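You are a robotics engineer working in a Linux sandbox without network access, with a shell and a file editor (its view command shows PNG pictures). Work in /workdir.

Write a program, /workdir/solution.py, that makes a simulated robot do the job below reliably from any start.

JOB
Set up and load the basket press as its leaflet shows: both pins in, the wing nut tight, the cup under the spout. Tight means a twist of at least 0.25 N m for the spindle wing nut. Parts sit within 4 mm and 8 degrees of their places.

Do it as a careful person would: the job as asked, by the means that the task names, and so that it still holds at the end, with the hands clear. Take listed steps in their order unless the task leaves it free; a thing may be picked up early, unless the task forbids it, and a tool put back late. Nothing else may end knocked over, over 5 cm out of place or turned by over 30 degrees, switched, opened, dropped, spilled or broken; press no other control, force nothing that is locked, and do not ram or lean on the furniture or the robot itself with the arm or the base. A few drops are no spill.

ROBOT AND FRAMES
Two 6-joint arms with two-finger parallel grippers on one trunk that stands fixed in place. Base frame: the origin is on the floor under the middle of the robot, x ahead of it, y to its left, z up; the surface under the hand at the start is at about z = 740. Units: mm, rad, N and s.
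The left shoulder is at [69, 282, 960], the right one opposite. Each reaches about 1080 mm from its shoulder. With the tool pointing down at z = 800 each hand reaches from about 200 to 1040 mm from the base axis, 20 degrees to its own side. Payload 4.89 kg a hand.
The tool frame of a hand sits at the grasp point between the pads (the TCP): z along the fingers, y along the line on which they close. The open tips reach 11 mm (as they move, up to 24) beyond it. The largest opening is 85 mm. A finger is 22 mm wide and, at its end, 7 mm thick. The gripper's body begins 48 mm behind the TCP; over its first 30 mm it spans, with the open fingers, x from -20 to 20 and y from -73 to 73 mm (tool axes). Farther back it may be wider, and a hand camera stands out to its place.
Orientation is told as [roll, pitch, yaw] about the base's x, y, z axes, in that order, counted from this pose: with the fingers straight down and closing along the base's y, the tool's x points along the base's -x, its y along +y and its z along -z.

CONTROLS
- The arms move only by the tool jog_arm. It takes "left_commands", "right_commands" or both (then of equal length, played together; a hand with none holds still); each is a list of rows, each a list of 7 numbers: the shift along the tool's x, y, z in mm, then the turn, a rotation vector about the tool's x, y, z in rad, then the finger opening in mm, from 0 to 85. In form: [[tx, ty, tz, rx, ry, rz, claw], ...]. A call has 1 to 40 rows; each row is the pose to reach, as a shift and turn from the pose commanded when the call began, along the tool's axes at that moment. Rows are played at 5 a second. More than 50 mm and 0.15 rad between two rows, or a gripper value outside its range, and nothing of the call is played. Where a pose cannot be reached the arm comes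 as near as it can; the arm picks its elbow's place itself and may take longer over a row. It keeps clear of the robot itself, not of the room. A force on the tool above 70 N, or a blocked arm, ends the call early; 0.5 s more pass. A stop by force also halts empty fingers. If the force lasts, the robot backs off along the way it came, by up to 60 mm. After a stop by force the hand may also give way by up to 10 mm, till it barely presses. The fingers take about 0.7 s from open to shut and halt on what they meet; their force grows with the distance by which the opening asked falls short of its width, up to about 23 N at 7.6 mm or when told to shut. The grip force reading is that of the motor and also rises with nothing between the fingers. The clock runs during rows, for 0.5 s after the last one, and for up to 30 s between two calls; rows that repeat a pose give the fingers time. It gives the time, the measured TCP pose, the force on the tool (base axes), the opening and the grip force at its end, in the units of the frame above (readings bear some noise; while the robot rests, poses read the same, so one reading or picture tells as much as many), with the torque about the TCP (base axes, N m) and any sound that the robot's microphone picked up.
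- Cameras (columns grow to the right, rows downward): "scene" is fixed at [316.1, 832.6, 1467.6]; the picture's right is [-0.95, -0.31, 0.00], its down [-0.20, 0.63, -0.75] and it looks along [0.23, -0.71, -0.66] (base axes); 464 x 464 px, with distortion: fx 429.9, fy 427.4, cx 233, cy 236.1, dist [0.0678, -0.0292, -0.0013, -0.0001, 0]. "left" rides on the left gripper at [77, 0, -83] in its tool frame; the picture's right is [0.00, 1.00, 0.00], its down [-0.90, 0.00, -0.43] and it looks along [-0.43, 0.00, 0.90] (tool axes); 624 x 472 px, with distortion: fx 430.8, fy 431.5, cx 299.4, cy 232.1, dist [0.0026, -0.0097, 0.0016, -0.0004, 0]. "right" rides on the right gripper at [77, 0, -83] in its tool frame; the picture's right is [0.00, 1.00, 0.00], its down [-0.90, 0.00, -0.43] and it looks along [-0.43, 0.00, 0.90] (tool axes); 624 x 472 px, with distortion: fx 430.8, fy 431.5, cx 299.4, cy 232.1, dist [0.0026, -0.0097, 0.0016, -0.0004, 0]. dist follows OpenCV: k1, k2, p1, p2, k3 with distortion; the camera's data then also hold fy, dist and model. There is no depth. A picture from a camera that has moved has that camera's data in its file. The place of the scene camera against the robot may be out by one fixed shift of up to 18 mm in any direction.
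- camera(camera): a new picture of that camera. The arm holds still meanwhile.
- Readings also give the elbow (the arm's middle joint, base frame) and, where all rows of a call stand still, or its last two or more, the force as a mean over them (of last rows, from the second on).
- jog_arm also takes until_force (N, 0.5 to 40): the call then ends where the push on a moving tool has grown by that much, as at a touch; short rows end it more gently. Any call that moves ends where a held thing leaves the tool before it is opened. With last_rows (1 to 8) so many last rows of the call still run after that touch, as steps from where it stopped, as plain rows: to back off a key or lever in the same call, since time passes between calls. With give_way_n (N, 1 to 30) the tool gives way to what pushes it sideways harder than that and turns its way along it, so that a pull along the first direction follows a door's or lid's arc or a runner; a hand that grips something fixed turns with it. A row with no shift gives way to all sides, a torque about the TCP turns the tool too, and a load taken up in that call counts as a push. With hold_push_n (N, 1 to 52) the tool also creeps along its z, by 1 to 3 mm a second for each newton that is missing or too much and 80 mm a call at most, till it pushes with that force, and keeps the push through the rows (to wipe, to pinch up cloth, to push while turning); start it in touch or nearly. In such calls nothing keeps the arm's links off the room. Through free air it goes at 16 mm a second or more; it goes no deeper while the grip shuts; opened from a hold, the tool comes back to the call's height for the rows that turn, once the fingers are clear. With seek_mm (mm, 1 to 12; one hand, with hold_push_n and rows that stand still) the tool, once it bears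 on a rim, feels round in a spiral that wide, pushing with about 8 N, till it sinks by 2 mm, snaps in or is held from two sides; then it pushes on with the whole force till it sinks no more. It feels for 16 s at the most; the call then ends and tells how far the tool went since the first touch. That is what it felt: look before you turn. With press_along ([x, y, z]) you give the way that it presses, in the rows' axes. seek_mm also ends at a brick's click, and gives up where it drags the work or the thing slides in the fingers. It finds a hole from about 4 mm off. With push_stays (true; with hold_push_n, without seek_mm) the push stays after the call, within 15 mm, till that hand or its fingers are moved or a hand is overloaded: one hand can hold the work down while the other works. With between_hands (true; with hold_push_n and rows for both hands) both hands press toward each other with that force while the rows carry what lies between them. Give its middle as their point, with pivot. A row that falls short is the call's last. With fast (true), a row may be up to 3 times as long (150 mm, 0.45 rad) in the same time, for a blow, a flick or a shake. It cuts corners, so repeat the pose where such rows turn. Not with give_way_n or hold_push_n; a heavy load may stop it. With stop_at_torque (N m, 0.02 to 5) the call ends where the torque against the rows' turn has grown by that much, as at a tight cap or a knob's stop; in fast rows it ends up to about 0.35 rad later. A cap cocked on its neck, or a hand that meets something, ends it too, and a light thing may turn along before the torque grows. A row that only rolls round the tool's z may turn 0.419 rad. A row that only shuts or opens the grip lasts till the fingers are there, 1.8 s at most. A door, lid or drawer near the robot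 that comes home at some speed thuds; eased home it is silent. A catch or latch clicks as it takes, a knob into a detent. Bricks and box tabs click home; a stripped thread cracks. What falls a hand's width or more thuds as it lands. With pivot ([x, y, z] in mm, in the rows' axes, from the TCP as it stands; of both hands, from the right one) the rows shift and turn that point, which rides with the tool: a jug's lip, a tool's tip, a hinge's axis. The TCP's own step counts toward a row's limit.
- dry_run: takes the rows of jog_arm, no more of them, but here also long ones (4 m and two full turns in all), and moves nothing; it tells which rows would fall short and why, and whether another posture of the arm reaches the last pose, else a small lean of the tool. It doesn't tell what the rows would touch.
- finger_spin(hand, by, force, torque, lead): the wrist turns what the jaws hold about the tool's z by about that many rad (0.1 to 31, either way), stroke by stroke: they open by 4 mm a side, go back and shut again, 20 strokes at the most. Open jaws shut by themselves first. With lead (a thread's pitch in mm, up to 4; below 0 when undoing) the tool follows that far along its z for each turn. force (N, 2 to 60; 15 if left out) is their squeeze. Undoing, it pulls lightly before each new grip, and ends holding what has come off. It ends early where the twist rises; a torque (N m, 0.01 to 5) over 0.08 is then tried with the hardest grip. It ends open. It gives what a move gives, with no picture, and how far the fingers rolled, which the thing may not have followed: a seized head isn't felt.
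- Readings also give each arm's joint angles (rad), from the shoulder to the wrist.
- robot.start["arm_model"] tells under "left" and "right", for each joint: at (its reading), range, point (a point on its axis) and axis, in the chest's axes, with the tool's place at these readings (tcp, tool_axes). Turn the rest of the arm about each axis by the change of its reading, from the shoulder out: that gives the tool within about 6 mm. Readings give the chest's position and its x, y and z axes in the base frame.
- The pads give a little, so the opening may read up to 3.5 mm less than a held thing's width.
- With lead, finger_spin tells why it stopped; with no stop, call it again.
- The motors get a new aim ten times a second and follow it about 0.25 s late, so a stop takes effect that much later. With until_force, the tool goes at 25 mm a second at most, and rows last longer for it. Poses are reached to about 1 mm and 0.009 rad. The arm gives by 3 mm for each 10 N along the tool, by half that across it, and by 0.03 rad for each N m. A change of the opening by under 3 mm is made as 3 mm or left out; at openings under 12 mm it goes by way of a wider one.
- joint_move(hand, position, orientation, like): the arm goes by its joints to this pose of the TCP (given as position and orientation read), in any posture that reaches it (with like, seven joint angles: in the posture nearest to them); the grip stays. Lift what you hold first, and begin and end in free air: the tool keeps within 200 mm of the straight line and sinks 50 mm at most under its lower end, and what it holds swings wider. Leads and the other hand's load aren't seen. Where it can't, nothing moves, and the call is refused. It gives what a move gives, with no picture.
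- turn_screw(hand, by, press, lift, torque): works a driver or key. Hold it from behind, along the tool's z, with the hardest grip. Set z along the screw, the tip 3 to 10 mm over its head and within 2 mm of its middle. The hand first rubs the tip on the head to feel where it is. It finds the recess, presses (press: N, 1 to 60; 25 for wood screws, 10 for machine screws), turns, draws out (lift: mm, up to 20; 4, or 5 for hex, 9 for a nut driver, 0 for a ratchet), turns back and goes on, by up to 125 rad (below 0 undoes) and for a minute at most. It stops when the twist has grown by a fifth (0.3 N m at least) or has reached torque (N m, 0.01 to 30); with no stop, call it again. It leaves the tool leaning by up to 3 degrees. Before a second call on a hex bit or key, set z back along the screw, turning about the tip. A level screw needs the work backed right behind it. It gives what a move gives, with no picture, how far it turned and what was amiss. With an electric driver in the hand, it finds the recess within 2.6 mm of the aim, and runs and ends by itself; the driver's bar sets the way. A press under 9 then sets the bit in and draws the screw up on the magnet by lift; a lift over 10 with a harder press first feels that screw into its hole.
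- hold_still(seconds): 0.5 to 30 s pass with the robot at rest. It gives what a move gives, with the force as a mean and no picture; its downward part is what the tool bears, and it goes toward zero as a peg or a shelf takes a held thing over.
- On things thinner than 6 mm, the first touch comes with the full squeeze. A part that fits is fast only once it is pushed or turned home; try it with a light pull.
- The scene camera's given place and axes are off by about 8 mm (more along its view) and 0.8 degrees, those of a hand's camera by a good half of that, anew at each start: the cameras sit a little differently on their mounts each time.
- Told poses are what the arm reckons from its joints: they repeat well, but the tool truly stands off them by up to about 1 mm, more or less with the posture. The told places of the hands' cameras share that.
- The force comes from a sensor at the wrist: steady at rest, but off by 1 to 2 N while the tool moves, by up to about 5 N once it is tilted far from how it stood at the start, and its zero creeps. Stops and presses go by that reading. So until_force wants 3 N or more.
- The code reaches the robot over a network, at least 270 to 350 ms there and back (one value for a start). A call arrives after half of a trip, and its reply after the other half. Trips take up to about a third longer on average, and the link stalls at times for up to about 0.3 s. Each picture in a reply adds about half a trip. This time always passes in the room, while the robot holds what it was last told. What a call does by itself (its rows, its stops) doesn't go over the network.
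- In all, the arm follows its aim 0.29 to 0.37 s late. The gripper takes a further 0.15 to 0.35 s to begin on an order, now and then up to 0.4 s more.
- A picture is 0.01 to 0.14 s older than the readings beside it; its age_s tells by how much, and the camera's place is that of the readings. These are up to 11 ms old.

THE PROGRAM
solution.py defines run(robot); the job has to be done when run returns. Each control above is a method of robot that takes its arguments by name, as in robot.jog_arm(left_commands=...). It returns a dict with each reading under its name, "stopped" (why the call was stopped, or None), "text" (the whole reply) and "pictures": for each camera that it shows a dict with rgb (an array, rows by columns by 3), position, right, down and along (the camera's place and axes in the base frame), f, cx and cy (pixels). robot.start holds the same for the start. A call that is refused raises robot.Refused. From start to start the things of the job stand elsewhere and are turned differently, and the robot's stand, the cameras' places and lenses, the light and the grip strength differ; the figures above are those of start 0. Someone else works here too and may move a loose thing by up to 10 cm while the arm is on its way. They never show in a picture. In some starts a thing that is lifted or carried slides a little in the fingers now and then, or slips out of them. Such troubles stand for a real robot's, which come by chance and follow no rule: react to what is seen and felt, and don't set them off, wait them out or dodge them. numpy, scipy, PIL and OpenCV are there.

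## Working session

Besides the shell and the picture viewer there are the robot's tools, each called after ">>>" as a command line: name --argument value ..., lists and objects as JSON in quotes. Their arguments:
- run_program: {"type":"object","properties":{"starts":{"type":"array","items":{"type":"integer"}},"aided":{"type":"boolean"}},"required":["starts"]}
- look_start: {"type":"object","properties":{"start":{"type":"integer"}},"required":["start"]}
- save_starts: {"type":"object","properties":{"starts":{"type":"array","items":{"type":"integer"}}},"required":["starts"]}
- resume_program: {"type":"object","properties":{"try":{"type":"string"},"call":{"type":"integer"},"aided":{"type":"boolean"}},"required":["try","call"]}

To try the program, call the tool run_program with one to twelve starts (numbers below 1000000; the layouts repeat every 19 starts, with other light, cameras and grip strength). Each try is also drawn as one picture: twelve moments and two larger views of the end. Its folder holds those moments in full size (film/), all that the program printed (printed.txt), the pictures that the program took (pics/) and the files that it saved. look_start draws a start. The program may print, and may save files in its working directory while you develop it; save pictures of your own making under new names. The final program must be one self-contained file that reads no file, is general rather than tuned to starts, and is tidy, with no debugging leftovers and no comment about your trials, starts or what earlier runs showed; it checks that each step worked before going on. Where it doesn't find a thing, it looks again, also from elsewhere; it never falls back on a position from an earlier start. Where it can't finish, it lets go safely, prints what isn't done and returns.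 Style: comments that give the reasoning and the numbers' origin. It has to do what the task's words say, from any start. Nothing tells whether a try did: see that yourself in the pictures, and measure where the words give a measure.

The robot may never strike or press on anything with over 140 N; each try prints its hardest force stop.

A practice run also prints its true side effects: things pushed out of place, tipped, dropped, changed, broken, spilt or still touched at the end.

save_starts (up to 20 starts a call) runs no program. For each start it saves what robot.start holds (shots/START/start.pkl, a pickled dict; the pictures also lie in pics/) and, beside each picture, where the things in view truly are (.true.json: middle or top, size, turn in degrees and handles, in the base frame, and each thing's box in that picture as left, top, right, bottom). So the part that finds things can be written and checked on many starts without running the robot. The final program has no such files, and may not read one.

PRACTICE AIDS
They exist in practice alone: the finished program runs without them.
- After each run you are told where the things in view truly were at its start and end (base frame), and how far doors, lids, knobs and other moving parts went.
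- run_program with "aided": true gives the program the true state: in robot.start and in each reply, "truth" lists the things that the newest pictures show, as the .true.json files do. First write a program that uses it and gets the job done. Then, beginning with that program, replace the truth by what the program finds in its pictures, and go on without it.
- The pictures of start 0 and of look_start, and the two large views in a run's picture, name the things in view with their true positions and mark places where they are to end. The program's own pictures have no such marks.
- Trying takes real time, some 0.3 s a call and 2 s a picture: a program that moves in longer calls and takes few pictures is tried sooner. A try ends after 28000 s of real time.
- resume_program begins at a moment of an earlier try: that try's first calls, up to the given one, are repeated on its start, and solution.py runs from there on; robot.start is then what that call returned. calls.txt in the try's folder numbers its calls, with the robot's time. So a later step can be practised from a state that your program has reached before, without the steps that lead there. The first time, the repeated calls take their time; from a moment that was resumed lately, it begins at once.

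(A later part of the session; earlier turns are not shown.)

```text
        ~~~~~^^^
IndexError: list index out of range

[64 210s] end, real 375s cpu 49s

start 24: the program ran to its end; ended at 517 s after 175 calls; force stops 0; side effects: bp pin2 is still touched; picture: runs/015_start24/film.png
truly, at the start (base frame, mm): black-hooped basket half middle [901.0, 182.0, 776.0], turned -91.0 degrees; silver-hooped basket half middle [804.0, 161.0, 776.0], turned 89.0 degrees; basket pin middle [925.0, -477.0, 747.0], turned -149.0 degrees; mash bag middle [662.0, 130.0, 766.0], turned -62.0 degrees; half-moon board middle [638.0, -33.0, 747.0], turned -17.0 degrees; press block middle [753.0, -263.0, 753.0], turned 173.0 degrees; basket pin middle [851.0, -191.0, 747.0], turned -82.0 degrees; mash bag middle [719.0, 272.0, 766.0], turned -99.0 degrees; half-moon board middle [625.0, -339.0, 747.0], turned -10.0 degrees; press block middle [641.0, -194.0, 753.0], turned 144.0 degrees; thrust plate middle [826.0, -375.0, 751.0], turned -63.0 degrees; must cup middle [642.0, 270.0, 761.0], turned 78.0 degrees; spindle wing nut middle [814.0, -258.0, 752.0], turned -132.0 degrees; siphon leaflet middle [771.0, -660.0, 873.0], turned 90.0 degrees
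truly, at the end (base frame, mm): black-hooped basket half middle [861.0, -46.0, 842.0], turned -91.0 degrees; silver-hooped basket half middle [800.0, -53.0, 849.0], turned 97.0 degrees; basket pin middle [925.0, -477.0, 747.0], turned -149.0 degrees; mash bag middle [662.0, 130.0, 766.0], turned -62.0 degrees; half-moon board middle [638.0, -33.0, 747.0], turned -17.0 degrees; press block middle [753.0, -263.0, 753.0], turned 173.0 degrees; basket pin middle [834.0, -117.0, 980.0], turned 162.0 degrees; mash bag middle [719.0, 272.0, 766.0], turned -99.0 degrees; half-moon board middle [625.0, -339.0, 747.0], turned -10.0 degrees; press block middle [641.0, -194.0, 753.0], turned 144.0 degrees; thrust plate middle [826.0, -375.0, 751.0], turned -63.0 degrees; must cup middle [642.0, 270.0, 761.0], turned 78.0 degrees; spindle wing nut middle [814.0, -258.0, 752.0], turned -132.0 degrees; press leaflet middle [1060.0, -81.0, 873.0], turned -92.0 degrees
oved [-0.82 -0.27  2.48] [ 3.45 -1.53  0.05]
[162 478s] see_hold [ 834.38 -116.05  976.75] slide [-0.53 -0.82 -3.38] [ 0.1  -3.43  0.58] TRUE [834.0, -115.0, 978.0] yaw 162.0 tilt 2 (0.1s)
[162 478s]   fit press 1v sup 0.71 moved [ 0.67 -0.09 -0.  ] [ 0.  0. -0.]
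[165 484s]   fit pin 1v sup 0.76 moved [ 0.76 -0.08  0.07] [ 0.14 -0.46  0.12]
[165 484s]   fit pin 1v sup 0.76 moved [0.89 0.16 0.02] [-0.05 -0.56  0.02]
[165 484s] see_hold [ 835.24 -116.65  892.97] slide [-0.57 -1.42 -3.25] [ 0.23 -3.78  0.24] TRUE [835.0, -116.0, 894.0] yaw 162.0 tilt 2 (0.1s)
[165 484s]   fit press 1v sup 0.66 moved [1.02 0.83 0.02] [0.   0.   0.02]
[167 489s]     jog_arm right 22 {'until_force': 7} [ 825.6 -131.7  906.8] F [ 1.1 -2.1 -1. ] T [ 0.45 -0.12  0.26] op 13.6 20.7 stopped in row 9 (right hand): the force on the tool changed by as muc
[167 489s] touch_down 24.85 force [ 1.1 -2.1 -1. ] (0.0s)
[168 503s]     jog_arm right 3 {'hold_push_n': 10, 'seek_mm': 3, 'press_along': [0.7386058777918998, 0.0026965427747470128, 0.6741320982925534]} [ 828.4 -133.8  895.9] F [ 0.3 -1.8 -0.8] T [ 0.46 -0.15  0.21] op 13.6 21.2 stopped in row 3 (right hand): it sank and bears again, or is held fro
[168 503s] seat first pin False (0.0s)
[171 507s]   fit pin 1v sup 0.65 moved [-0.33 -0.08  1.42] [-0.01  0.65 -0.3 ]
[171 507s]   fit pin 1v sup 0.72 moved [-1.77 -2.52  2.2 ] [ 0.44  0.82 -0.58]
[171 507s] see_hold [ 832.88 -119.47  979.65] slide [-0.16 -1.31 -7.  ] [ 0.07 -3.76  1.33] TRUE [833.0, -118.0, 981.0] yaw 161.0 tilt 13 (0.1s)
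[171 507s]   fit press 1v sup 0.64 moved [ 0.73 -0.04  0.02] [ 0.  0. -0.]
[173 514s]     jog_arm right 17 {'until_force': 6} [ 827.3 -130.3  920.6] F [ 1.  -1.6 -1.4] T [ 0.34 -0.09  0.25] op 13.9 20.8 stopped in row 17 (right hand): the force on the tool changed by as mu
first pin: the first pin does not go into its place
first pin: the pin cannot be set down as it is held
first pin: the pin cannot be set down as it is held
first pin: the pin cannot be set down as it is held
first pin: the pin cannot be set down as it is held
first pin: the pin cannot be set down as it is held
first pin: the pin cannot be set down as it is held
first pin: the pin cannot be set down as it is held
first pin: the pin cannot be set down as it is held
Stopped: the first pin did not get into its place
Not done: first pin, second pin, back mash bag, front mash bag, back board, front board, first block, second block, thrust plate, wing nut, cup
[175 517s] end, real 744s cpu 66s

start 25: the program ran to its end; ended at 209 s after 65 calls; force stops 0; side effects: none; picture: runs/015_start25/film.png
truly, at the start (base frame, mm): black-hooped basket half middle [715.0, 215.0, 776.0], turned -88.0 degrees; silver-hooped basket half middle [592.0, 245.0, 776.0], turned 116.0 degrees; basket pin middle [650.0, -207.0, 747.0], turned -31.0 degrees; mash bag middle [411.0, 145.0, 766.0], turned 15.0 degrees; half-moon board middle [374.0, -189.0, 747.0], turned 11.0 degrees; press block middle [663.0, -139.0, 753.0], turned 90.0 degrees; basket pin middle [680.0, -109.0, 747.0], turned -103.0 degrees; mash bag middle [465.0, 257.0, 766.0], turned 116.0 degrees; half-moon board middle [475.0, -310.0, 747.0], turned 101.0 degrees; press block middle [352.0, 54.0, 753.0], turned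 -55.0 degrees; thrust plate middle [853.0, -321.0, 751.0], turned 152.0 degrees; must cup middle [780.0, 405.0, 761.0], turned -171.0 degrees; spindle wing nut middle [553.0, -188.0, 752.0], turned -64.0 degrees; pin block middle [715.0, -305.0, 751.0], turned -90.0 degrees
truly, at the end (base frame, mm): black-hooped basket half middle [660.0, 11.0, 842.0], turned -90.0 degrees; silver-hooped basket half middle [592.0, 245.0, 776.0], turned 116.0 degrees; basket pin middle [650.0, -207.0, 747.0], turned -31.0 degrees; mash bag middle [411.0, 145.0, 766.0], turned 15.0 degrees; half-moon board middle [374.0, -189.0, 747.0], turned 11.0 degrees; press block middle [663.0, -139.0, 753.0], turned 90.0 degrees; basket pin middle [680.0, -109.0, 747.0], turned -103.0 degrees; mash bag middle [465.0, 257.0, 766.0], turned 116.0 degrees; half-moon board middle [475.0, -310.0, 747.0], turned 101.0 degrees; press block middle [352.0, 54.0, 753.0], turned -55.0 degrees; thrust plate middle [853.0, -321.0, 751.0], turned 152.0 degrees; must cup middle [780.0, 405.0, 761.0], turned -171.0 degrees; spindle wing nut middle [553.0, -188.0, 752.0], turned -64.0 degrees; press leaflet middle [870.0, 14.0, 873.0], turned -91.0 degrees; pin block middle [715.0, -305.0, 751.0], turned -90.0 degrees; siphon leaflet middle [571.0, -610.0, 873.0], turned 90.0 degrees
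4]
[58 192s] see_hold [661.09  10.74 989.14] slide [ 0.74  2.24 -1.25] [ 1.37 -0.49  1.93] TRUE [660.0, 12.0, 989.0] yaw -90.0 tilt 1 (0.1s)
[58 192s]   fit press 1v sup 0.78 moved [ 0.72 -1.2  -0.08] [ 0.    0.   -0.01]
[61 200s]   fit black-hooped half 1v sup 0.64 moved [ 0.2  -0.46 -0.24] [-0.05  0.22  0.05]
[61 200s]   fit black-hooped half 1v sup 0.65 moved [ 0.13 -0.25 -0.86] [0.19 0.46 0.11]
[61 200s] see_hold [662.17   9.62 849.15] slide [ 0.2   2.61 -1.19] [ 1.57 -0.54  2.02] TRUE [661.0, 11.0, 849.0] yaw -90.0 tilt 0 (0.1s)
[61 200s]   fit press 1v sup 0.74 moved [ 1.3  -1.58 -0.26] [0.   0.   0.01]
[63 205s]     jog_arm left 7 {'until_force': 4} [689.8   2.6 888.8] F [0.3 0.1 0.3] T [ 0.04 -0.01  0.  ] op 8.9 26.9 stopped in row 7 (left hand): the force on the tool changed by as much
[63 205s] touch_down 1.03 force [0.3 0.1 0.3] (0.0s)
[63 205s] seat black-hooped half True (0.0s)
[65 209s]   fit press 0v sup 0.00 moved [0. 0. 0.] [0. 0. 0.]
run
    try: _run(robot)
         ~~~~^^^^^^^
  File "solution.py", line 1835, in run
    job.fill(place)
    ~~~~~~~~^^^^^^^
  File "solution.py", line 1944, in fill
    return _fill(job, place, *a)
  File "solution.py", line 1808, in fill
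    if self.attempt(place):
       ~~~~~~~~~~~~^^^^^^^
  File "solution.py", line 1795, in attempt
    place.done = self.sits(place, views)
                 ~~~~~~~~~^^^^^^^^^^^^^^
  File "solution.py", line 1901, in g
    t = _time.process_time(); r = f(*a, **k); say(name, show(a, r), f'({_time.process_time()-t:.1f}s)'); return r
                                  ~^^^^^^^^^
  File "solution.py", line 1754, in sits
    if np.less(place.error(self.measure(place, views)), limits).all():
                           ~~~~~~~~~~~~^^^^^^^^^^^^^^
  File "solution.py", line 1901, in g
    t = _time.process_time(); r = f(*a, **k); say(name, show(a, r), f'({_time.process_time()-t:.1f}s)'); return r
                                  ~^^^^^^^^^
  File "solution.py", line 1738, in measure
    press = self.see_press(views)
  File "solution.py", line 1470, in see_press
    T, support = fit(PRESS, press.pose, views, (0.8, 0.8, 0.4, 1e-5, 1e-5, 0.002), self.world.bulk([press]))
                 ~~~^^^^^^^^^^^^^^^^^^^^^^^^^^^^^^^^^^^^^^^^^^^^^^^^^^^^^^^^^^^^^^^^^^^^^^^^^^^^^^^^^^^^^^^^
  File "solution.py", line 1875, in fit
    v = views[0]; im = np.clip(v.image, 0, 255).astype(np.uint8)[..., ::-1].copy()
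        ~~~~~^^^
IndexError: list index out of range

[65 209s] end, real 387s cpu 56s

start 26: the program ran to its end; ended at 197 s after 64 calls; force stops 0; side effects: none; picture: runs/015_start26/film.png
truly, at the start (base frame, mm): black-hooped basket half middle [663.0, 368.0, 776.0], turned -15.0 degrees; silver-hooped basket half middle [592.0, 210.0, 776.0], turned 138.0 degrees; basket pin middle [704.0, -344.0, 747.0], turned 171.0 degrees; mash bag middle [417.0, 171.0, 766.0], turned -60.0 degrees; half-moon board middle [412.0, -15.0, 747.0], turned 74.0 degrees; press block middle [806.0, -354.0, 753.0], turned -108.0 degrees; basket pin middle [559.0, -142.0, 747.0], turned -86.0 degrees; mash bag middle [410.0, 327.0, 766.0], turned -85.0 degrees; half-moon board middle [368.0, -206.0, 747.0], turned 146.0 degrees; press block middle [571.0, -287.0, 753.0], turned -55.0 degrees; thrust plate middle [687.0, -82.0, 751.0], turned -134.0 degrees; must cup middle [521.0, 357.0, 761.0], turned 38.0 degrees; spindle wing nut middle [822.0, -233.0, 752.0], turned -143.0 degrees; pin block middle [715.0, -255.0, 751.0], turned -90.0 degrees; press leaflet middle [867.0, 60.0, 873.0], turned -91.0 degrees; star nut middle [639.0, 525.0, 750.0], turned -90.0 degrees
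truly, at the end (base frame, mm): black-hooped basket half middle [660.0, 60.0, 842.0], turned -91.0 degrees; silver-hooped basket half middle [592.0, 210.0, 776.0], turned 138.0 degrees; basket pin middle [704.0, -344.0, 747.0], turned 171.0 degrees; mash bag middle [417.0, 171.0, 766.0], turned -60.0 degrees; half-moon board middle [412.0, -15.0, 747.0], turned 74.0 degrees; press block middle [806.0, -354.0, 753.0], turned -108.0 degrees; basket pin middle [559.0, -142.0, 747.0], turned -86.0 degrees; mash bag middle [410.0, 327.0, 766.0], turned -85.0 degrees; half-moon board middle [368.0, -206.0, 747.0], turned 146.0 degrees; press block middle [571.0, -287.0, 753.0], turned -55.0 degrees; thrust plate middle [687.0, -82.0, 751.0], turned -134.0 degrees; must cup middle [521.0, 357.0, 761.0], turned 38.0 degrees; spindle wing nut middle [822.0, -233.0, 752.0], turned -143.0 degrees; press leaflet middle [867.0, 60.0, 873.0], turned -91.0 degrees; pin block middle [715.0, -255.0, 751.0], turned -90.0 degrees; siphon leaflet middle [571.0, -560.0, 873.0], turned 90.0 degrees
 180s] see_hold [661.11  59.28 988.94] slide [ 0.44 -0.08  0.25] [ 0.72 -0.57  0.12] TRUE [661.0, 60.0, 989.0] yaw -90.0 tilt 1 (0.1s)
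[57 180s]   fit press 1v sup 0.73 moved [-0.2  -0.16  0.03] [ 0.   -0.   -0.01]
[60 189s]   fit black-hooped half 1v sup 0.72 moved [ 0.29  0.29 -0.03] [-0.01  0.21 -0.06]
[60 189s]   fit black-hooped half 1v sup 0.72 moved [ 0.21  0.35 -0.22] [ 0.05  0.34 -0.05]
[60 189s] see_hold [661.91  59.28 849.56] slide [0.44 0.45 0.44] [ 0.85 -0.52  0.28] TRUE [661.0, 60.0, 849.0] yaw -90.0 tilt 1 (0.1s)
[60 189s]   fit press 1v sup 0.71 moved [-0.34 -0.2  -0.14] [ 0.    0.   -0.01]
[62 193s]     jog_arm left 7 {'until_force': 4} [691.   68.3 890.2] F [ 0.3 -2.5 -0.1] T [0.26 0.08 0.01] op 7.1 43.7 stopped in row 7 (left hand): the force on the tool changed by as much
[62 193s] touch_down 0.87 force [ 0.3 -2.5 -0.1] (0.0s)
[62 193s] seat black-hooped half True (0.0s)
[64 197s]   fit press 0v sup 0.00 moved [0. 0. 0.] [0. 0. 0.]
run
    try: _run(robot)
         ~~~~^^^^^^^
  File "solution.py", line 1835, in run
    job.fill(place)
    ~~~~~~~~^^^^^^^
  File "solution.py", line 1944, in fill
    return _fill(job, place, *a)
  File "solution.py", line 1808, in fill
    if self.attempt(place):
       ~~~~~~~~~~~~^^^^^^^
  File "solution.py", line 1795, in attempt
    place.done = self.sits(place, views)
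                 ~~~~~~~~~^^^^^^^^^^^^^^
  File "solution.py", line 1901, in g
    t = _time.process_time(); r = f(*a, **k); say(name, show(a, r), f'({_time.process_time()-t:.1f}s)'); return r
                                  ~^^^^^^^^^
  File "solution.py", line 1754, in sits
    if np.less(place.error(self.measure(place, views)), limits).all():
                           ~~~~~~~~~~~~^^^^^^^^^^^^^^
  File "solution.py", line 1901, in g
    t = _time.process_time(); r = f(*a, **k); say(name, show(a, r), f'({_time.process_time()-t:.1f}s)'); return r
                                  ~^^^^^^^^^
  File "solution.py", line 1738, in measure
    press = self.see_press(views)
  File "solution.py", line 1470, in see_press
    T, support = fit(PRESS, press.pose, views, (0.8, 0.8, 0.4, 1e-5, 1e-5, 0.002), self.world.bulk([press]))
                 ~~~^^^^^^^^^^^^^^^^^^^^^^^^^^^^^^^^^^^^^^^^^^^^^^^^^^^^^^^^^^^^^^^^^^^^^^^^^^^^^^^^^^^^^^^^
  File "solution.py", line 1875, in fit
    v = views[0]; im = np.clip(v.image, 0, 255).astype(np.uint8)[..., ::-1].copy()
        ~~~~~^^^
IndexError: list index out of range

[64 197s] end, real 380s cpu 57s

start 27: the program ran to its end; ended at 279 s after 99 calls; force stops 0; side effects: none; picture: runs/015_start27/film.png
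truly, at the start (base frame, mm): black-hooped basket half middle [718.0, 295.0, 776.0], turned -92.0 degrees; silver-hooped basket half middle [567.0, 341.0, 776.0], turned -95.0 degrees; basket pin middle [712.0, -60.0, 747.0], turned 119.0 degrees; mash bag middle [430.0, 347.0, 766.0], turned -137.0 degrees; half-moon board middle [431.0, 238.0, 747.0], turned -9.0 degrees; press block middle [454.0, 41.0, 753.0], turned -10.0 degrees; basket pin middle [758.0, -293.0, 747.0], turned 91.0 degrees; mash bag middle [392.0, 509.0, 766.0], turned -4.0 degrees; half-moon board middle [322.0, -73.0, 747.0], turned 86.0 degrees; press block middle [824.0, -301.0, 753.0], turned 169.0 degrees; thrust plate middle [380.0, 65.0, 751.0], turned -89.0 degrees; must cup middle [643.0, 480.0, 761.0], turned -109.0 degrees; spindle wing nut middle [597.0, -148.0, 752.0], turned 109.0 degrees; siphon leaflet middle [571.0, -510.0, 873.0], turned 90.0 degrees; pin block middle [715.0, -205.0, 751.0], turned -90.0 degrees
truly, at the end (base frame, mm): black-hooped basket half middle [661.0, 110.0, 842.0], turned -90.0 degrees; silver-hooped basket half middle [610.0, 109.0, 842.0], turned 90.0 degrees; basket pin middle [712.0, -60.0, 747.0], turned 119.0 degrees; mash bag middle [430.0, 347.0, 766.0], turned -137.0 degrees; half-moon board middle [431.0, 238.0, 747.0], turned -9.0 degrees; press block middle [454.0, 41.0, 753.0], turned -10.0 degrees; basket pin middle [758.0, -293.0, 747.0], turned 91.0 degrees; mash bag middle [392.0, 509.0, 766.0], turned -4.0 degrees; half-moon board middle [322.0, -73.0, 747.0], turned 86.0 degrees; press block middle [824.0, -301.0, 753.0], turned 169.0 degrees; thrust plate middle [380.0, 65.0, 751.0], turned -89.0 degrees; must cup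 middle [643.0, 480.0, 761.0], turned -109.0 degrees; spindle wing nut middle [597.0, -148.0, 752.0], turned 109.0 degrees; siphon leaflet middle [544.0, -498.0, 873.0], turned 96.0 degrees; thrust collar middle [495.0, 575.0, 744.0], turned -90.0 degrees; filter plate middle [475.0, 700.0, 746.0], turned -90.0 degrees
er-hooped half 1v sup 0.69 moved [-0.75  4.48 -0.  ] [3.3  1.38 1.42]
[77 228s]   fit silver-hooped half 1v sup 0.79 moved [-0.55  4.17 -1.33] [3.09 0.92 1.66]
[77 228s] see_hold [603.97 114.96 986.42] slide [-2.2   0.57  0.74] [ 0.89 -3.15  1.14] TRUE [605.0, 114.0, 987.0] yaw 92.0 tilt 3 (0.1s)
[77 228s]   fit press 1v sup 0.76 moved [ 0.42 -0.58  0.05] [ 0.   -0.   -0.02]
[80 236s]   fit silver-hooped half 1v sup 0.80 moved [ 0.26  0.13 -0.26] [-0.   -0.04  0.2 ]
[80 236s]   fit silver-hooped half 1v sup 0.79 moved [ 0.37 -0.02 -0.64] [-0.1  -0.23  0.27]
[80 236s] see_hold [605.45 109.91 848.33] slide [-2.33  0.3   0.99] [ 1.04 -3.13  1.  ] TRUE [606.0, 109.0, 850.0] yaw 90.0 tilt 0 (0.1s)
[80 236s]   fit press 1v sup 0.83 moved [ 0.61 -0.21 -0.1 ] [ 0.   -0.   -0.03]
[84 243s]     jog_arm left 4 {'until_force': 4} [580.2  99.  890.5] F [-3.2 -1.5  2.7] T [ 0.31 -0.4   0.3 ] op 7.3 42.4 stopped in row 4 (left hand): the force on the tool changed by as much
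[84 243s] touch_down 0.02 force [-3.2 -1.5  2.7] (0.0s)
[84 243s] seat silver-hooped half True (0.0s)
[88 250s]   fit press 1v sup 0.77 moved [ 0.7  -0.81 -0.38] [-0.   -0.   -0.05]
[88 250s]   fit silver-hooped half 1v sup 0.79 moved [ 1.15 -1.42 -0.34] [-0.   -0.22  0.19]
[88 250s]   fit silver-hooped half 1v sup 0.80 moved [ 1.19 -1.48 -0.54] [-0.02 -0.24  0.2 ]
[88 250s] measure silver-hooped half [-0.58  0.5   0.14] [0.   0.22 0.25] err 0.8mm 0.3deg TRUE [610.0, 109.0, 842.0] yaw 90.0 tilt 0 (0.3s)
[88 250s] sits silver-hooped half True (0.3s)
[89 251s] ===== 2 first pin real 460s
[89 251s] choose first pin: at [ 758. -292.  746.] right w14 cost 0.10 lean 15 G [-21.23   0.    13.12] [  0. 105.   0.] direct True (0.4s)
[94 264s]   fit pin 2v sup 0.68 moved [-0.49  0.36 -1.6 ] [ 0.02 -0.48 -1.04]
[94 264s] see_again [ 757.85 -291.64  744.78] TRUE [758.0, -293.0, 747.0] yaw 91.0 tilt 90 (0.1s)
first pin: the pin needs another grasp
[94 264s] choose first pin: at [711. -59. 746.] right w14 cost 0.10 lean 15 G [-21.23   0.    13.12] [  0. 105.   0.] direct True (0.4s)
[98 270s]   fit pin 2v sup 0.59 moved [ 0.15 -0.55 -1.26] [-0.19  0.36  2.43]
[98 270s] see_again [711.42 -59.7  745.11] TRUE [712.0, -60.0, 747.0] yaw 119.0 tilt 90 (0.1s)
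first pin: the pin needs another grasp
Stopped: no grasp brings the first pin to its place
Not done: first pin, second pin, back mash bag, front mash bag, back board, front board, first block, second block, thrust plate, wing nut, cup
[99 279s] end, real 485s cpu 64s

start 28: the program ran to its end; ended at 420 s after 143 calls; force stops 0; side effects: none; picture: runs/015_start28/film.png
truly, at the start (base frame, mm): black-hooped basket half middle [698.0, 323.0, 776.0], turned -91.0 degrees; silver-hooped basket half middle [364.0, 429.0, 776.0], turned -40.0 degrees; basket pin middle [537.0, -16.0, 747.0], turned 78.0 degrees; mash bag middle [579.0, 302.0, 766.0], turned -120.0 degrees; half-moon board middle [426.0, 259.0, 747.0], turned -58.0 degrees; press block middle [396.0, -11.0, 753.0], turned -120.0 degrees; basket pin middle [818.0, -183.0, 747.0], turned -49.0 degrees; mash bag middle [540.0, 466.0, 766.0], turned -94.0 degrees; half-moon board middle [600.0, -190.0, 747.0], turned 26.0 degrees; press block middle [650.0, -95.0, 753.0], turned -108.0 degrees; thrust plate middle [807.0, -293.0, 751.0], turned -126.0 degrees; must cup middle [759.0, 465.0, 761.0], turned -94.0 degrees; spindle wing nut middle [500.0, -113.0, 752.0], turned -179.0 degrees; pin block middle [715.0, -205.0, 751.0], turned -90.0 degrees; press leaflet middle [864.0, 84.0, 873.0], turned -88.0 degrees
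truly, at the end (base frame, mm): black-hooped basket half middle [661.0, 110.0, 842.0], turned -90.0 degrees; silver-hooped basket half middle [431.0, 472.0, 774.0], turned -50.0 degrees; basket pin middle [537.0, -16.0, 747.0], turned 78.0 degrees; mash bag middle [579.0, 302.0, 766.0], turned -120.0 degrees; half-moon board middle [426.0, 259.0, 747.0], turned -58.0 degrees; press block middle [396.0, -11.0, 753.0], turned -120.0 degrees; basket pin middle [818.0, -183.0, 747.0], turned -49.0 degrees; mash bag middle [540.0, 466.0, 766.0], turned -94.0 degrees; half-moon board middle [600.0, -190.0, 747.0], turned 26.0 degrees; press block middle [650.0, -95.0, 753.0], turned -108.0 degrees; thrust plate middle [807.0, -293.0, 751.0], turned -126.0 degrees; must cup middle [759.0, 465.0, 761.0], turned -94.0 degrees; spindle wing nut middle [500.0, -113.0, 752.0], turned -179.0 degrees; siphon leaflet middle [571.0, -510.0, 873.0], turned 90.0 degrees; thrust collar middle [495.0, 575.0, 744.0], turned -90.0 degrees; filter plate middle [475.0, 700.0, 746.0], turned -90.0 degrees
[661.0, 110.0, 842.0] yaw -90.0 tilt 0 (0.3s)
[82 252s] sits black-hooped half True (0.3s)
[83 254s] ===== 1 silver-hooped half real 415s
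[83 254s] choose silver-hooped half: at [364. 429. 776.] left w7.5 cost 1.15 lean 36 G [55.99  9.88 83.47] [ -87.21 -120.03  -28.33] direct True (1.9s)
[85 260s]   fit silver-hooped half 1v sup 0.76 moved [0.42 0.13 0.  ] [-0.    0.   -0.02]
[85 260s] see_again [364.03 429.23 776.31] TRUE [364.0, 429.0, 776.0] yaw -40.0 tilt 0 (0.1s)
[90 271s]   fit silver-hooped half 1v sup 0.70 moved [ 0.33 -0.28  0.52] [-0.69  0.1  -0.24]
[90 271s]   fit silver-hooped half 1v sup 0.73 moved [ 0.16 -0.35  0.19] [-0.84  0.47 -0.26]
[90 271s] see_hold [364.16 428.47 866.78] slide [-0.88  0.2   0.2 ] [ 0.34 -0.38  0.69] TRUE [363.0, 428.0, 867.0] yaw -41.0 tilt 1 (0.1s)
[90 271s] take opening 7.2 squeeze 39.9 force [ 0.3  0.6 -1.8] (0.4s)
[91 274s]     jog_arm left 26 {} [434.4 398.1 921.2] F [ 0.5  0.6 -0.1] T [-0.17  0.    0.06] op 0.0 29.3 stopped in row 6 (left hand): the held thing left the tool; the comman heard: thud
silver-hooped half: the silver-hooped half slipped out of the fingers
[97 292s]   fit half-moon board 3v sup 0.50 moved [ 1.9  -0.24 -0.42] [ 0.    0.   -0.02]
[97 292s] see_again [427.89 260.09 747.08] TRUE [426.0, 259.0, 747.0] yaw -58.0 tilt 0 (0.1s)
[97 292s]   find silver-hooped half [(np.float64(0.07), array([594., 184., 776.])), (np.float64(0.07), array([447., 624., 776.])), (np.float64(0.06), array([554., 135., 776.]))]
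[97 292s]   find mash bag [(np.float64(0.27), array([580., 302., 767.])), (np.float64(0.26), array([541., 467., 767.]))]
[97 292s] review [450.39 375.63 870.64] (4.3s)
[116 340s]   find silver-hooped half [(np.float64(0.18), array([641., 662., 776.])), (np.float64(0.17), array([715., 698., 776.])), (np.float64(0.17), array([696., 690., 776.]))]
[116 340s]   find mash bag [(np.float64(0.28), array([541., 466., 767.])), (np.float64(0.27), array([580., 302., 767.]))]
[142 403s]   find silver-hooped half [(np.float64(0.14), array([617., 680., 776.])), (np.float64(0.13), array([618., 657., 776.])), (np.float64(0.1), array([732., 706., 776.]))]
[142 403s]   find mash bag [(np.float64(0.31), array([579., 303., 767.])), (np.float64(0.3), array([540., 468., 767.]))]
Stopped: a silver-hooped half was not found
Not done: silver-hooped half, first pin, second pin, back mash bag, front mash bag, back board, front board, first block, second block, thrust plate, wing nut, cup
[143 420s] end, real 586s cpu 88s

start 29: the program ran to its end; ended at 395 s after 141 calls; force stops 0; side effects: none; picture: runs/015_start29/film.png
truly, at the start (base frame, mm): black-hooped basket half middle [741.0, 208.0, 776.0], turned -87.0 degrees; silver-hooped basket half middle [628.0, 230.0, 776.0], turned 73.0 degrees; basket pin middle [728.0, -156.0, 747.0], turned 53.0 degrees; mash bag middle [468.0, 227.0, 766.0], turned -24.0 degrees; half-moon board middle [462.0, 68.0, 747.0], turned -86.0 degrees; press block middle [779.0, -202.0, 753.0], turned -1.0 degrees; basket pin middle [693.0, -257.0, 747.0], turned 59.0 degrees; mash bag middle [639.0, 384.0, 766.0], turned 16.0 degrees; half-moon board middle [475.0, -288.0, 747.0], turned 54.0 degrees; press block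 middle [637.0, -185.0, 753.0], turned -111.0 degrees; thrust plate middle [604.0, -283.0, 751.0], turned -141.0 degrees; must cup middle [869.0, 294.0, 761.0], turned -10.0 degrees; spindle wing nut middle [910.0, -322.0, 752.0], turned -10.0 degrees; siphon leaflet middle [621.0, -610.0, 873.0], turned 90.0 degrees; pin block middle [765.0, -305.0, 751.0], turned -90.0 degrees
truly, at the end (base frame, mm): black-hooped basket half middle [712.0, 11.0, 842.0], turned -89.0 degrees; silver-hooped basket half middle [660.0, 11.0, 842.0], turned 91.0 degrees; basket pin middle [739.0, -128.0, 747.0], turned -106.0 degrees; mash bag middle [468.0, 227.0, 766.0], turned -24.0 degrees; half-moon board middle [462.0, 68.0, 747.0], turned -86.0 degrees; press block middle [779.0, -202.0, 753.0], turned -1.0 degrees; basket pin middle [730.0, -205.0, 747.0], turned 29.0 degrees; mash bag middle [639.0, 384.0, 766.0], turned 16.0 degrees; half-moon board middle [475.0, -288.0, 747.0], turned 54.0 degrees; press block middle [637.0, -185.0, 753.0], turned -111.0 degrees; thrust plate middle [604.0, -283.0, 751.0], turned -141.0 degrees; must cup middle [869.0, 294.0, 761.0], turned -10.0 degrees; spindle wing nut middle [910.0, -322.0, 752.0], turned -10.0 degrees; siphon leaflet middle [621.0, -610.0, 873.0], turned 90.0 degrees; filter plate middle [525.0, 600.0, 746.0], turned -90.0 degrees
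n [ 727.58 -157.1   745.95] TRUE [728.0, -156.0, 747.0] yaw 53.0 tilt 90 (0.0s)
[125 348s]   fit pin 1v sup 0.44 moved [-0.42 -1.24 -0.17] [0.2  0.02 1.02]
[125 348s]   fit pin 1v sup 0.45 moved [ 0.04 -1.35 -2.6 ] [-2.15 -3.44  1.86]
[125 348s] see_hold [ 726.87 -158.24  835.78] slide [-0.21 -1.32  0.07] [ 0.14  0.45 -1.14] TRUE [727.0, -157.0, 837.0] yaw 55.0 tilt 90 (0.1s)
[125 348s] take opening 14.0 squeeze 35.8 force [ 0.2 -0.8 -0.8] (0.3s)
[127 355s]   fit pin 1v sup 0.54 moved [0.09 0.65 0.46] [ 0.27  0.54 -0.08]
[127 355s]   fit pin 1v sup 0.62 moved [4.12 4.46 1.47] [ 6.57 -3.29 -0.71]
[127 355s] see_hold [688.29 -62.36 979.33] slide [ 0.08 -1.56  4.02] [ 0.19 -6.51  1.31] TRUE [682.0, -67.0, 978.0] yaw 134.0 tilt 1 (0.1s)
[127 355s]   fit press 1v sup 0.22 moved [-0.17  0.09  0.06] [-0. -0.  0.]
[130 362s]   fit pin 1v sup 0.61 moved [-0.19 -0.53 -0.31] [-0.45 -0.22  0.11]
[130 362s]   fit pin 1v sup 0.58 moved [-1.88 -2.35 -0.14] [-2.2   1.48  0.04]
[130 362s] see_hold [684.51 -67.57 896.59] slide [ 0.48 -1.66  3.69] [ 0.23 -6.35  0.82] TRUE [678.0, -72.0, 896.0] yaw 135.0 tilt 7 (0.1s)
[130 362s]   fit press 1v sup 0.29 moved [ 0.68 -0.59  0.03] [0.   0.   0.01]
[132 369s]     jog_arm right 22 {'until_force': 7} [664.8 -83.3 883.8] F [-2.5 -3.2  3.3] T [-0.16  0.16  0.06] op 14.0 36.3 stopped in row 22 (right hand): the force on the tool changed by as mu
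[132 369s] touch_down 2.76 force [-2.5 -3.2  3.3] (0.0s)
[132 369s] seat first pin True (0.0s)
[136 375s]   fit press 1v sup 0.34 moved [1.47 0.14 0.84] [-0.    0.   -0.01]
[136 375s]   fit pin 1v sup 0.24 moved [-0.59  0.64 -0.  ] [-0.01 -0.01  0.01]
[136 375s]   fit pin 1v sup 0.64 moved [-0.07  1.39 -4.99] [ 0.38 -0.02 -0.05]
[136 375s] measure first pin [-0.07  1.34 -4.99] [ 0.36 -0.17 44.95] err 5.2mm 0.4deg TRUE [739.0, -128.0, 747.0] yaw -106.0 tilt 90 (0.2s)
[140 387s]   fit press 3v sup 0.49 moved [3.06 1.73 0.48] [ 0.  0. -0.]
[140 387s]   fit pin 3v sup 0.44 moved [ 0.25  0.18 -0.06] [-0.02  0.01  0.04]
[140 387s]   fit pin 3v sup 0.44 moved [ 0.2   0.06 -0.12] [-0.57  0.31  0.99]
[140 387s] measure first pin [-2.88 -0.2  -5.54] [ 0.34 -0.15 44.99] err 6.2mm 0.4deg TRUE [739.0, -128.0, 747.0] yaw -106.0 tilt 90 (0.4s)
[140 387s] sits first pin False (0.9s)
Stopped: no grasp brings the first pin to its place
Not done: first pin, second pin, back mash bag, front mash bag, back board, front board, first block, second block, thrust plate, wing nut, cup
[141 395s] end, real 578s cpu 67s

start 30: the program ran to its end; ended at 1788 s after 679 calls; force stops 0; side effects: none; picture: runs/015_start30/film.png
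truly, at the start (base frame, mm): black-hooped basket half middle [704.0, 268.0, 776.0], turned -81.0 degrees; silver-hooped basket half middle [551.0, 241.0, 776.0], turned -170.0 degrees; basket pin middle [632.0, -127.0, 747.0], turned 138.0 degrees; mash bag middle [486.0, 116.0, 766.0], turned -82.0 degrees; half-moon board middle [517.0, -24.0, 747.0], turned 142.0 degrees; press block middle [772.0, -97.0, 753.0], turned 176.0 degrees; basket pin middle [590.0, -207.0, 747.0], turned -128.0 degrees; mash bag middle [554.0, 366.0, 766.0], turned 124.0 degrees; half-moon board middle [434.0, -181.0, 747.0], turned 59.0 degrees; press block middle [870.0, -234.0, 753.0], turned 174.0 degrees; thrust plate middle [910.0, -322.0, 751.0], turned 178.0 degrees; must cup middle [831.0, 381.0, 761.0], turned 87.0 degrees; spindle wing nut middle [718.0, -245.0, 752.0], turned -34.0 degrees
truly, at the end (base frame, mm): black-hooped basket half middle [766.0, 57.0, 842.0], turned -93.0 degrees; silver-hooped basket half middle [706.0, 58.0, 842.0], turned 92.0 degrees; basket pin middle [669.0, 333.0, 747.0], turned -52.0 degrees; mash bag middle [370.0, -20.0, 766.0], turned -90.0 degrees; half-moon board middle [517.0, -24.0, 747.0], turned 142.0 degrees; press block middle [772.0, -97.0, 753.0], turned 176.0 degrees; basket pin middle [735.0, -17.0, 860.0], turned 85.0 degrees; mash bag middle [759.0, 57.0, 832.0], turned -93.0 degrees; half-moon board middle [434.0, -181.0, 747.0], turned 59.0 degrees; press block middle [870.0, -234.0, 753.0], turned 174.0 degrees; thrust plate middle [910.0, -322.0, 751.0], turned 178.0 degrees; must cup middle [831.0, 381.0, 761.0], turned 87.0 degrees; spindle wing nut middle [718.0, -245.0, 752.0], turned -34.0 degrees
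39s]   fit mash bag 1v sup 0.75 moved [-0.17  0.41  0.  ] [ 0.04  0.01 -0.09]
[660 1739s]   fit mash bag 1v sup 0.76 moved [-0.23  0.37  0.31] [-1.14  0.02 -0.39]
[660 1739s] see_hold [710.97  59.94 909.02] slide [-0.38 -0.08  0.12] [ 0.01  0.05 -0.52] TRUE [710.0, 60.0, 909.0] yaw 89.0 tilt 0 (0.1s)
[660 1739s]   fit press 1v sup 0.75 moved [-0.14  0.27  0.12] [-0.   -0.    0.03]
[662 1745s]     jog_arm left 12 {'until_force': 5} [710.7  87.5 912.6] F [-0.2  0.5  0. ] T [-0.12 -0.05  0.02] op 46.8 32.0 stopped in row 11 (left hand): the force on the tool changed by as muc
[662 1745s] seat front mash bag False (0.0s)
[665 1748s]   fit mash bag 1v sup 0.71 moved [ 0.13 -0.43  0.01] [-0.21 -0.    0.04]
[665 1748s]   fit mash bag 1v sup 0.70 moved [ 0.12 -0.55  0.12] [-0.73 -0.02  0.02]
[665 1748s] see_hold [710.71  58.79 979.26] slide [-0.08 -0.2   0.27] [ 0.02  0.26 -0.55] TRUE [710.0, 59.0, 979.0] yaw 90.0 tilt 1 (0.1s)
[665 1748s]   fit press 1v sup 0.82 moved [ 0.16  0.06 -0.08] [ 0.   -0.    0.01]
[668 1755s]   fit mash bag 1v sup 0.76 moved [-0.12  0.31 -0.07] [ 0.05 -0.01 -0.15]
[668 1755s]   fit mash bag 1v sup 0.76 moved [-0.15  0.38  0.1 ] [-1.17 -0.05 -0.42]
[668 1755s] see_hold [711.28  59.3  908.79] slide [-0.37 -0.13  0.26] [ 0.    0.21 -0.41] TRUE [711.0, 59.0, 909.0] yaw 90.0 tilt 1 (0.1s)
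[668 1755s]   fit press 1v sup 0.74 moved [-0.16  0.17 -0.08] [-0.   -0.    0.03]
[670 1760s]     jog_arm left 12 {'until_force': 5} [711.4  86.2 912.8] F [0.2 0.8 0.9] T [-0.32 -0.03  0.01] op 46.8 32.6 stopped in row 11 (left hand): the force on the tool changed by as muc
[670 1760s] seat front mash bag False (0.0s)
front mash bag: the front mash bag does not go into its place
Stopped: the front mash bag did not get into its place
[674 1770s]   fit mash bag 1v sup 0.72 moved [ 0.64 -0.24 -0.35] [-0.2  -0.05 -0.12]
[674 1770s]   fit mash bag 1v sup 0.72 moved [ 0.71 -0.31 -0.46] [ 0.59 -0.19 -0.32]
[674 1770s] see_hold [371.76 -22.98 844.46] slide [-0.56  0.42  0.48] [-0.07  0.01 -0.3 ] TRUE [371.0, -22.0, 845.0] yaw -89.0 tilt 0 (0.1s)
[676 1778s]     jog_arm left 8 {'until_force': 4} [368.9 -47.2 795. ] F [ 0.   0.4 -3. ] T [-0.07 -0.03  0.02] op 46.8 32.7 stopped in row 8 (left hand): the force on the tool changed by as much
[676 1778s] touch_down -0.24 force [ 0.   0.4 -3. ] (0.0s)
[678 1782s] put_aside  (0.2s)
Not done: front mash bag, back board, front board, first block, second block, thrust plate, wing nut, cup
[679 1788s] end, real 1964s cpu 106s
```

```bash
cd /workdir; for d in runs/015_*; do echo "== $d"; grep -v "^\[" $d/printed.txt | cut -c1-200 | tail -14; tail -1 $d/printed.txt; done
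```

```text
== runs/015_start19
                           ~~~~~~~~~~~~^^^^^^^^^^^^^^
  File "solution.py", line 1901, in g
    t = _time.process_time(); r = f(*a, **k); say(name, show(a, r), f'({_time.process_time()-t:.1f}s)'); return r
                                  ~^^^^^^^^^
  File "solution.py", line 1738, in measure
    press = self.see_press(views)
  File "solution.py", line 1470, in see_press
    T, support = fit(PRESS, press.pose, views, (0.8, 0.8, 0.4, 1e-5, 1e-5, 0.002), self.world.bulk([press]))
                 ~~~^^^^^^^^^^^^^^^^^^^^^^^^^^^^^^^^^^^^^^^^^^^^^^^^^^^^^^^^^^^^^^^^^^^^^^^^^^^^^^^^^^^^^^^^
  File "solution.py", line 1875, in fit
    v = views[0]; im = np.clip(v.image, 0, 255).astype(np.uint8)[..., ::-1].copy()
        ~~~~~^^^
IndexError: list index out of range

[65 206s] end, real 342s cpu 49s
== runs/015_start20
first pin: the pin needs another grasp
Stopped: no grasp brings the first pin to its place
Not done: first pin, second pin, back mash bag, front mash bag, back board, front board, first block, second block, thrust plate, wing nut, cup
[94 273s] end, real 463s cpu 60s
== runs/015_start21
                           ~~~~~~~~~~~~^^^^^^^^^^^^^^
  File "solution.py", line 1901, in g
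    t = _time.process_time(); r = f(*a, **k); say(name, show(a, r), f'({_time.process_time()-t:.1f}s)'); return r
                                  ~^^^^^^^^^
  File "solution.py", line 1738, in measure
    press = self.see_press(views)
  File "solution.py", line 1470, in see_press
    T, support = fit(PRESS, press.pose, views, (0.8, 0.8, 0.4, 1e-5, 1e-5, 0.002), self.world.bulk([press]))
                 ~~~^^^^^^^^^^^^^^^^^^^^^^^^^^^^^^^^^^^^^^^^^^^^^^^^^^^^^^^^^^^^^^^^^^^^^^^^^^^^^^^^^^^^^^^^
  File "solution.py", line 1875, in fit
    v = views[0]; im = np.clip(v.image, 0, 255).astype(np.uint8)[..., ::-1].copy()
        ~~~~~^^^
IndexError: list index out of range

[142 401s] end, real 612s cpu 64s
== runs/015_start22
wing nut: the wing nut is not where it had been
wing nut: the wing nut is not where it had been
cup: the right arm did not get there (None)
cup: the cup slipped out of the fingers
The press is set up and loaded.
[421 1086s] end, real 1278s cpu 130s
== runs/015_start23
                           ~~~~~~~~~~~~^^^^^^^^^^^^^^
  File "solution.py", line 1901, in g
    t = _time.process_time(); r = f(*a, **k); say(name, show(a, r), f'({_time.process_time()-t:.1f}s)'); return r
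                                  ~^^^^^^^^^
  File "solution.py", line 1738, in measure
    press = self.see_press(views)
  File "solution.py", line 1470, in see_press
    T, support = fit(PRESS, press.pose, views, (0.8, 0.8, 0.4, 1e-5, 1e-5, 0.002), self.world.bulk([press]))
                 ~~~^^^^^^^^^^^^^^^^^^^^^^^^^^^^^^^^^^^^^^^^^^^^^^^^^^^^^^^^^^^^^^^^^^^^^^^^^^^^^^^^^^^^^^^^
  File "solution.py", line 1875, in fit
    v = views[0]; im = np.clip(v.image, 0, 255).astype(np.uint8)[..., ::-1].copy()
        ~~~~~^^^
IndexError: list index out of range

[64 210s] end, real 375s cpu 49s
== runs/015_start24
first pin: the first pin does not go into its place
first pin: the first pin does not go into its place
first pin: the pin cannot be set down as it is held
first pin: the pin cannot be set down as it is held
first pin: the pin cannot be set down as it is held
first pin: the pin cannot be set down as it is held
first pin: the pin cannot be set down as it is held
first pin: the pin cannot be set down as it is held
first pin: the pin cannot be set down as it is held
first pin: the pin cannot be set down as it is held
Stopped: the first pin did not get into its place
Not done: first pin, second pin, back mash bag, front mash bag, back board, front board, first block, second block, thrust plate, wing nut, cup
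[175 517s] end, real 744s cpu 66s
== runs/015_start25
                           ~~~~~~~~~~~~^^^^^^^^^^^^^^
  File "solution.py", line 1901, in g
    t = _time.process_time(); r = f(*a, **k); say(name, show(a, r), f'({_time.process_time()-t:.1f}s)'); return r
                                  ~^^^^^^^^^
  File "solution.py", line 1738, in measure
    press = self.see_press(views)
  File "solution.py", line 1470, in see_press
    T, support = fit(PRESS, press.pose, views, (0.8, 0.8, 0.4, 1e-5, 1e-5, 0.002), self.world.bulk([press]))
                 ~~~^^^^^^^^^^^^^^^^^^^^^^^^^^^^^^^^^^^^^^^^^^^^^^^^^^^^^^^^^^^^^^^^^^^^^^^^^^^^^^^^^^^^^^^^
  File "solution.py", line 1875, in fit
    v = views[0]; im = np.clip(v.image, 0, 255).astype(np.uint8)[..., ::-1].copy()
        ~~~~~^^^
IndexError: list index out of range

[65 209s] end, real 387s cpu 56s
== runs/015_start26
                           ~~~~~~~~~~~~^^^^^^^^^^^^^^
  File "solution.py", line 1901, in g
    t = _time.process_time(); r = f(*a, **k); say(name, show(a, r), f'({_time.process_time()-t:.1f}s)'); return r
                                  ~^^^^^^^^^
  File "solution.py", line 1738, in measure
    press = self.see_press(views)
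  File "solution.py", line 1470, in see_press
    T, support = fit(PRESS, press.pose, views, (0.8, 0.8, 0.4, 1e-5, 1e-5, 0.002), self.world.bulk([press]))
                 ~~~^^^^^^^^^^^^^^^^^^^^^^^^^^^^^^^^^^^^^^^^^^^^^^^^^^^^^^^^^^^^^^^^^^^^^^^^^^^^^^^^^^^^^^^^
  File "solution.py", line 1875, in fit
    v = views[0]; im = np.clip(v.image, 0, 255).astype(np.uint8)[..., ::-1].copy()
        ~~~~~^^^
IndexError: list index out of range

[64 197s] end, real 380s cpu 57s
== runs/015_start27
first pin: the pin needs another grasp
first pin: the pin needs another grasp
Stopped: no grasp brings the first pin to its place
Not done: first pin, second pin, back mash bag, front mash bag, back board, front board, first block, second block, thrust plate, wing nut, cup
[99 279s] end, real 485s cpu 64s
== runs/015_start28
black-hooped half: the black-hooped half slipped out of the fingers
silver-hooped half: the silver-hooped half slipped out of the fingers
Stopped: a silver-hooped half was not found
Not done: silver-hooped half, first pin, second pin, back mash bag, front mash bag, back board, front board, first block, second block, thrust plate, wing nut, cup
[143 420s] end, real 586s cpu 88s
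== runs/015_start29
first pin: the pin is not where it had been
first pin: the pin is not between the pads
Stopped: no grasp brings the first pin to its place
Not done: first pin, second pin, back mash bag, front mash bag, back board, front board, first block, second block, thrust plate, wing nut, cup
[141 395s] end, real 578s cpu 67s
== runs/015_start30
second pin: the second pin does not go into its place
second pin: the second pin is not seen in its place
front mash bag: the front mash bag does not go into its place
front mash bag: the front mash bag does not go into its place
front mash bag: the front mash bag does not go into its place
front mash bag: the front mash bag does not go into its place
front mash bag: the front mash bag does not go into its place
front mash bag: the front mash bag does not go into its place
front mash bag: the front mash bag does not go into its place
front mash bag: the front mash bag does not go into its place
front mash bag: the front mash bag does not go into its place
front mash bag: the front mash bag does not go into its place
Stopped: the front mash bag did not get into its place
Not done: front mash bag, back board, front board, first block, second block, thrust plate, wing nut, cup
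[679 1788s] end, real 1964s cpu 106s
```

```bash
cd /workdir && for d in runs/015_*; do echo "== $d"; grep "calibrate" $d/printed.txt | sed 's/array//g' | cut -c1-220; done
```

```text
== runs/015_start19
[26 51s] calibrate 12 sup 0.80 [633.87  59.75 741.19] [ 0.    0.   -0.04] [(([-3.34, -1.18, -1.79]), ([-0.93,  0.42,  0.16])), (([-2.13, -3.67,  0.63]), ([-0.32,  0.12,  0.23]))]
[48 133s] calibrate 22 sup 0.76 [634.24  59.69 740.34] [ 0.    0.   -0.01] [(([-3.45, -1.68, -1.33]), ([-1.06,  0.47,  0.12])), (([-2.25, -3.28,  1.59]), ([-0.28,  0.14,  0.28]))]
== runs/015_start20
[26 51s] calibrate 12 sup 0.79 [635.45 -38.57 741.69] [ 0.  0. -0.] [(([ 1.6 ,  5.7 , 10.34]), ([ 0.06,  0.03, -0.54])), (([ 5.7,  5.1, -6.8]), ([-0.68,  0.31, -1.21]))]
[47 126s] calibrate 22 sup 0.67 [635.45 -39.78 739.68] [ 0.    0.   -0.11] [(([-0.47,  4.6 , 11.16]), ([-0.12,  0.4 , -0.43])), (([ 4.13,  3.91, -5.66]), ([-0.67,  0.49, -1.22]))]
== runs/015_start21
[26 50s] calibrate 12 sup 0.72 [765.27 -59.52 738.89] [   0.     -0.   -179.94] [(([-4.86, -0.11,  1.93]), ([0.86, 2.33, 1.08])), (([-2.18, -2.18,  0.74]), ([ 0.35, -0.25, -0.44]))]
[49 142s] calibrate 22 sup 0.65 [764.6  -60.29 740.95] [ -0.     0.   179.95] [(([ 5.15, -3.27,  2.45]), ([0.49, 0.41, 0.48])), (([-3.09, -3.14, -1.96]), ([ 0.1 , -0.28, -0.26]))]
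== runs/015_start22
[26 52s] calibrate 12 sup 0.75 [634.94 110.1  736.08] [0. 0. 0.] [(([7.12, 1.68, 0.62]), ([-0.05, -0.71, -0.32])), (([ 2.47,  0.49, -3.87]), ([-0.85, -0.  , -0.29]))]
[47 125s] calibrate 22 sup 0.73 [635.22 109.53 740.08] [ 0.  0. -0.] [(([ 6.41,  3.76, -3.65]), ([ 0.34, -0.64, -0.45])), (([ 1.  ,  2.59, -7.57]), ([-0.54,  0.23, -0.26]))]
== runs/015_start23
[26 52s] calibrate 12 sup 0.79 [634.17   9.19 739.3 ] [ 0.    0.   -0.04] [(([ 0.73, -2.42,  4.37]), ([ 0.02,  0.07, -0.43])), (([4.85, 0.69, 1.25]), ([-0.17, -0.62, -0.09]))]
[47 134s] calibrate 22 sup 0.66 [634.07   8.83 740.29] [ 0.    0.   -0.05] [(([ 2.55, -0.77,  3.33]), ([ 0.3 , -0.36, -0.56])), (([3.66, 2.1 , 0.68]), ([ 0.14, -0.45,  0.03]))]
== runs/015_start24
[26 52s] calibrate 12 sup 0.78 [834.63 -39.69 739.59] [-0.    0.    0.03] [(([-4.19,  0.25,  3.91]), ([0.09, 1.11, 0.85])), (([-0.88, -2.15, -0.19]), ([-0.58, -0.45,  0.56]))]
[49 134s] calibrate 22 sup 0.70 [834.73 -40.33 739.31] [0.   0.   0.16] [(([-3.6 , -2.27,  4.96]), ([-0.21,  0.88,  0.37])), (([-1.53, -2.05,  0.09]), ([-0.62, -0.41,  0.31]))]
== runs/015_start25
[26 54s] calibrate 12 sup 0.80 [634.82  10.65 741.52] [ 0.    0.   -0.02] [(([-0.07, -0.82, -0.2 ]), ([1.11, 0.17, 0.18])), (([ -0.9 ,   4.49, -13.74]), ([-0.92,  0.57,  0.01]))]
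[48 138s] calibrate 22 sup 0.70 [634.94  10.93 740.25] [ 0.    0.   -0.03] [(([-0.29, -0.9 ,  0.85]), ([1.1 , 0.23, 0.19])), (([ -0.15,   4.42, -13.27]), ([-0.9 ,  0.41, -0.06]))]
== runs/015_start26
[26 52s] calibrate 12 sup 0.65 [635.79  59.12 740.51] [-0.    0.   -0.01] [(([ 5.91,  0.77, -1.87]), ([0.17, 0.3 , 0.19])), (([-2.63, -1.45,  2.09]), ([ 0.65,  0.04, -0.01]))]
[47 129s] calibrate 22 sup 0.73 [635.84  59.5  740.41] [0.   0.   0.03] [(([ 5.49,  0.07, -1.69]), ([0.04, 0.46, 0.15])), (([-2.62, -1.49,  8.92]), ([ 0.54, -0.26, -0.22]))]
== runs/015_start27
[26 50s] calibrate 12 sup 0.81 [635.57 110.38 744.76] [-0.    0.   -0.14] [(([6.06, 3.04, 8.41]), ([-0.97,  0.9 ,  0.55])), (([  1.79,   3.41, -13.53]), ([0.65, 0.07, 0.37]))]
[48 123s] calibrate 22 sup 0.67 [634.51 110.71 739.38] [ 0.    0.   -0.08] [(([ 5.04,  2.85, 14.96]), ([-0.8 ,  1.14,  0.7 ])), (([ 1.36,  0.32, -9.64]), ([0.21, 0.11, 0.28]))]
== runs/015_start28
[26 54s] calibrate 12 sup 0.73 [634.91 111.67 738.87] [ 0.    0.   -0.01] [(([ 3.31,  0.51, -1.28]), ([ 0.33, -0.71,  0.19])), (([-1.33,  4.68,  6.9 ]), ([0.11, 0.36, 0.12]))]
[49 142s] calibrate 22 sup 0.63 [634.48 111.12 740.5 ] [ 0.    0.   -0.03] [(([-0.16,  0.55, -4.64]), ([ 0.47, -0.13,  0.07])), (([-2.74,  5.61,  5.83]), ([0.3 , 0.59, 0.04]))]
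== runs/015_start29
[26 51s] calibrate 12 sup 0.62 [685.13   9.03 747.99] [-0.    0.   -0.01] [(([ 2.15,  7.81, -7.06]), ([ 0.25, -0.07,  0.22])), (([-0.95, -4.24, -2.47]), ([-0.02,  0.23,  0.1 ]))]
[48 133s] calibrate 22 sup 0.61 [684.55   9.85 739.66] [0.   0.   0.04] [(([4.37, 8.19, 2.32]), ([ 0.5 , -0.44,  0.41])), (([-0.93, -4.79,  5.34]), ([ 0.03,  0.36, -0.29]))]
== runs/015_start30
[26 54s] calibrate 12 sup 0.82 [736.31  59.93 739.52] [ 0.   -0.   -0.02] [(([ 0.78, -0.45,  3.07]), ([ 0.06, -0.39,  0.16])), (([ 2.  , -2.32,  9.86]), ([ 0.07, -0.93, -0.23]))]
[47 125s] calibrate 22 sup 0.67 [735.79  59.77 739.94] [ 0.    0.   -0.06] [(([ 0.57, -0.7 ,  2.91]), ([ 0.07, -0.38,  0.23])), (([-0.91, -3.56, 12.74]), ([ 0.1 , -0.11,  0.11]))]
```

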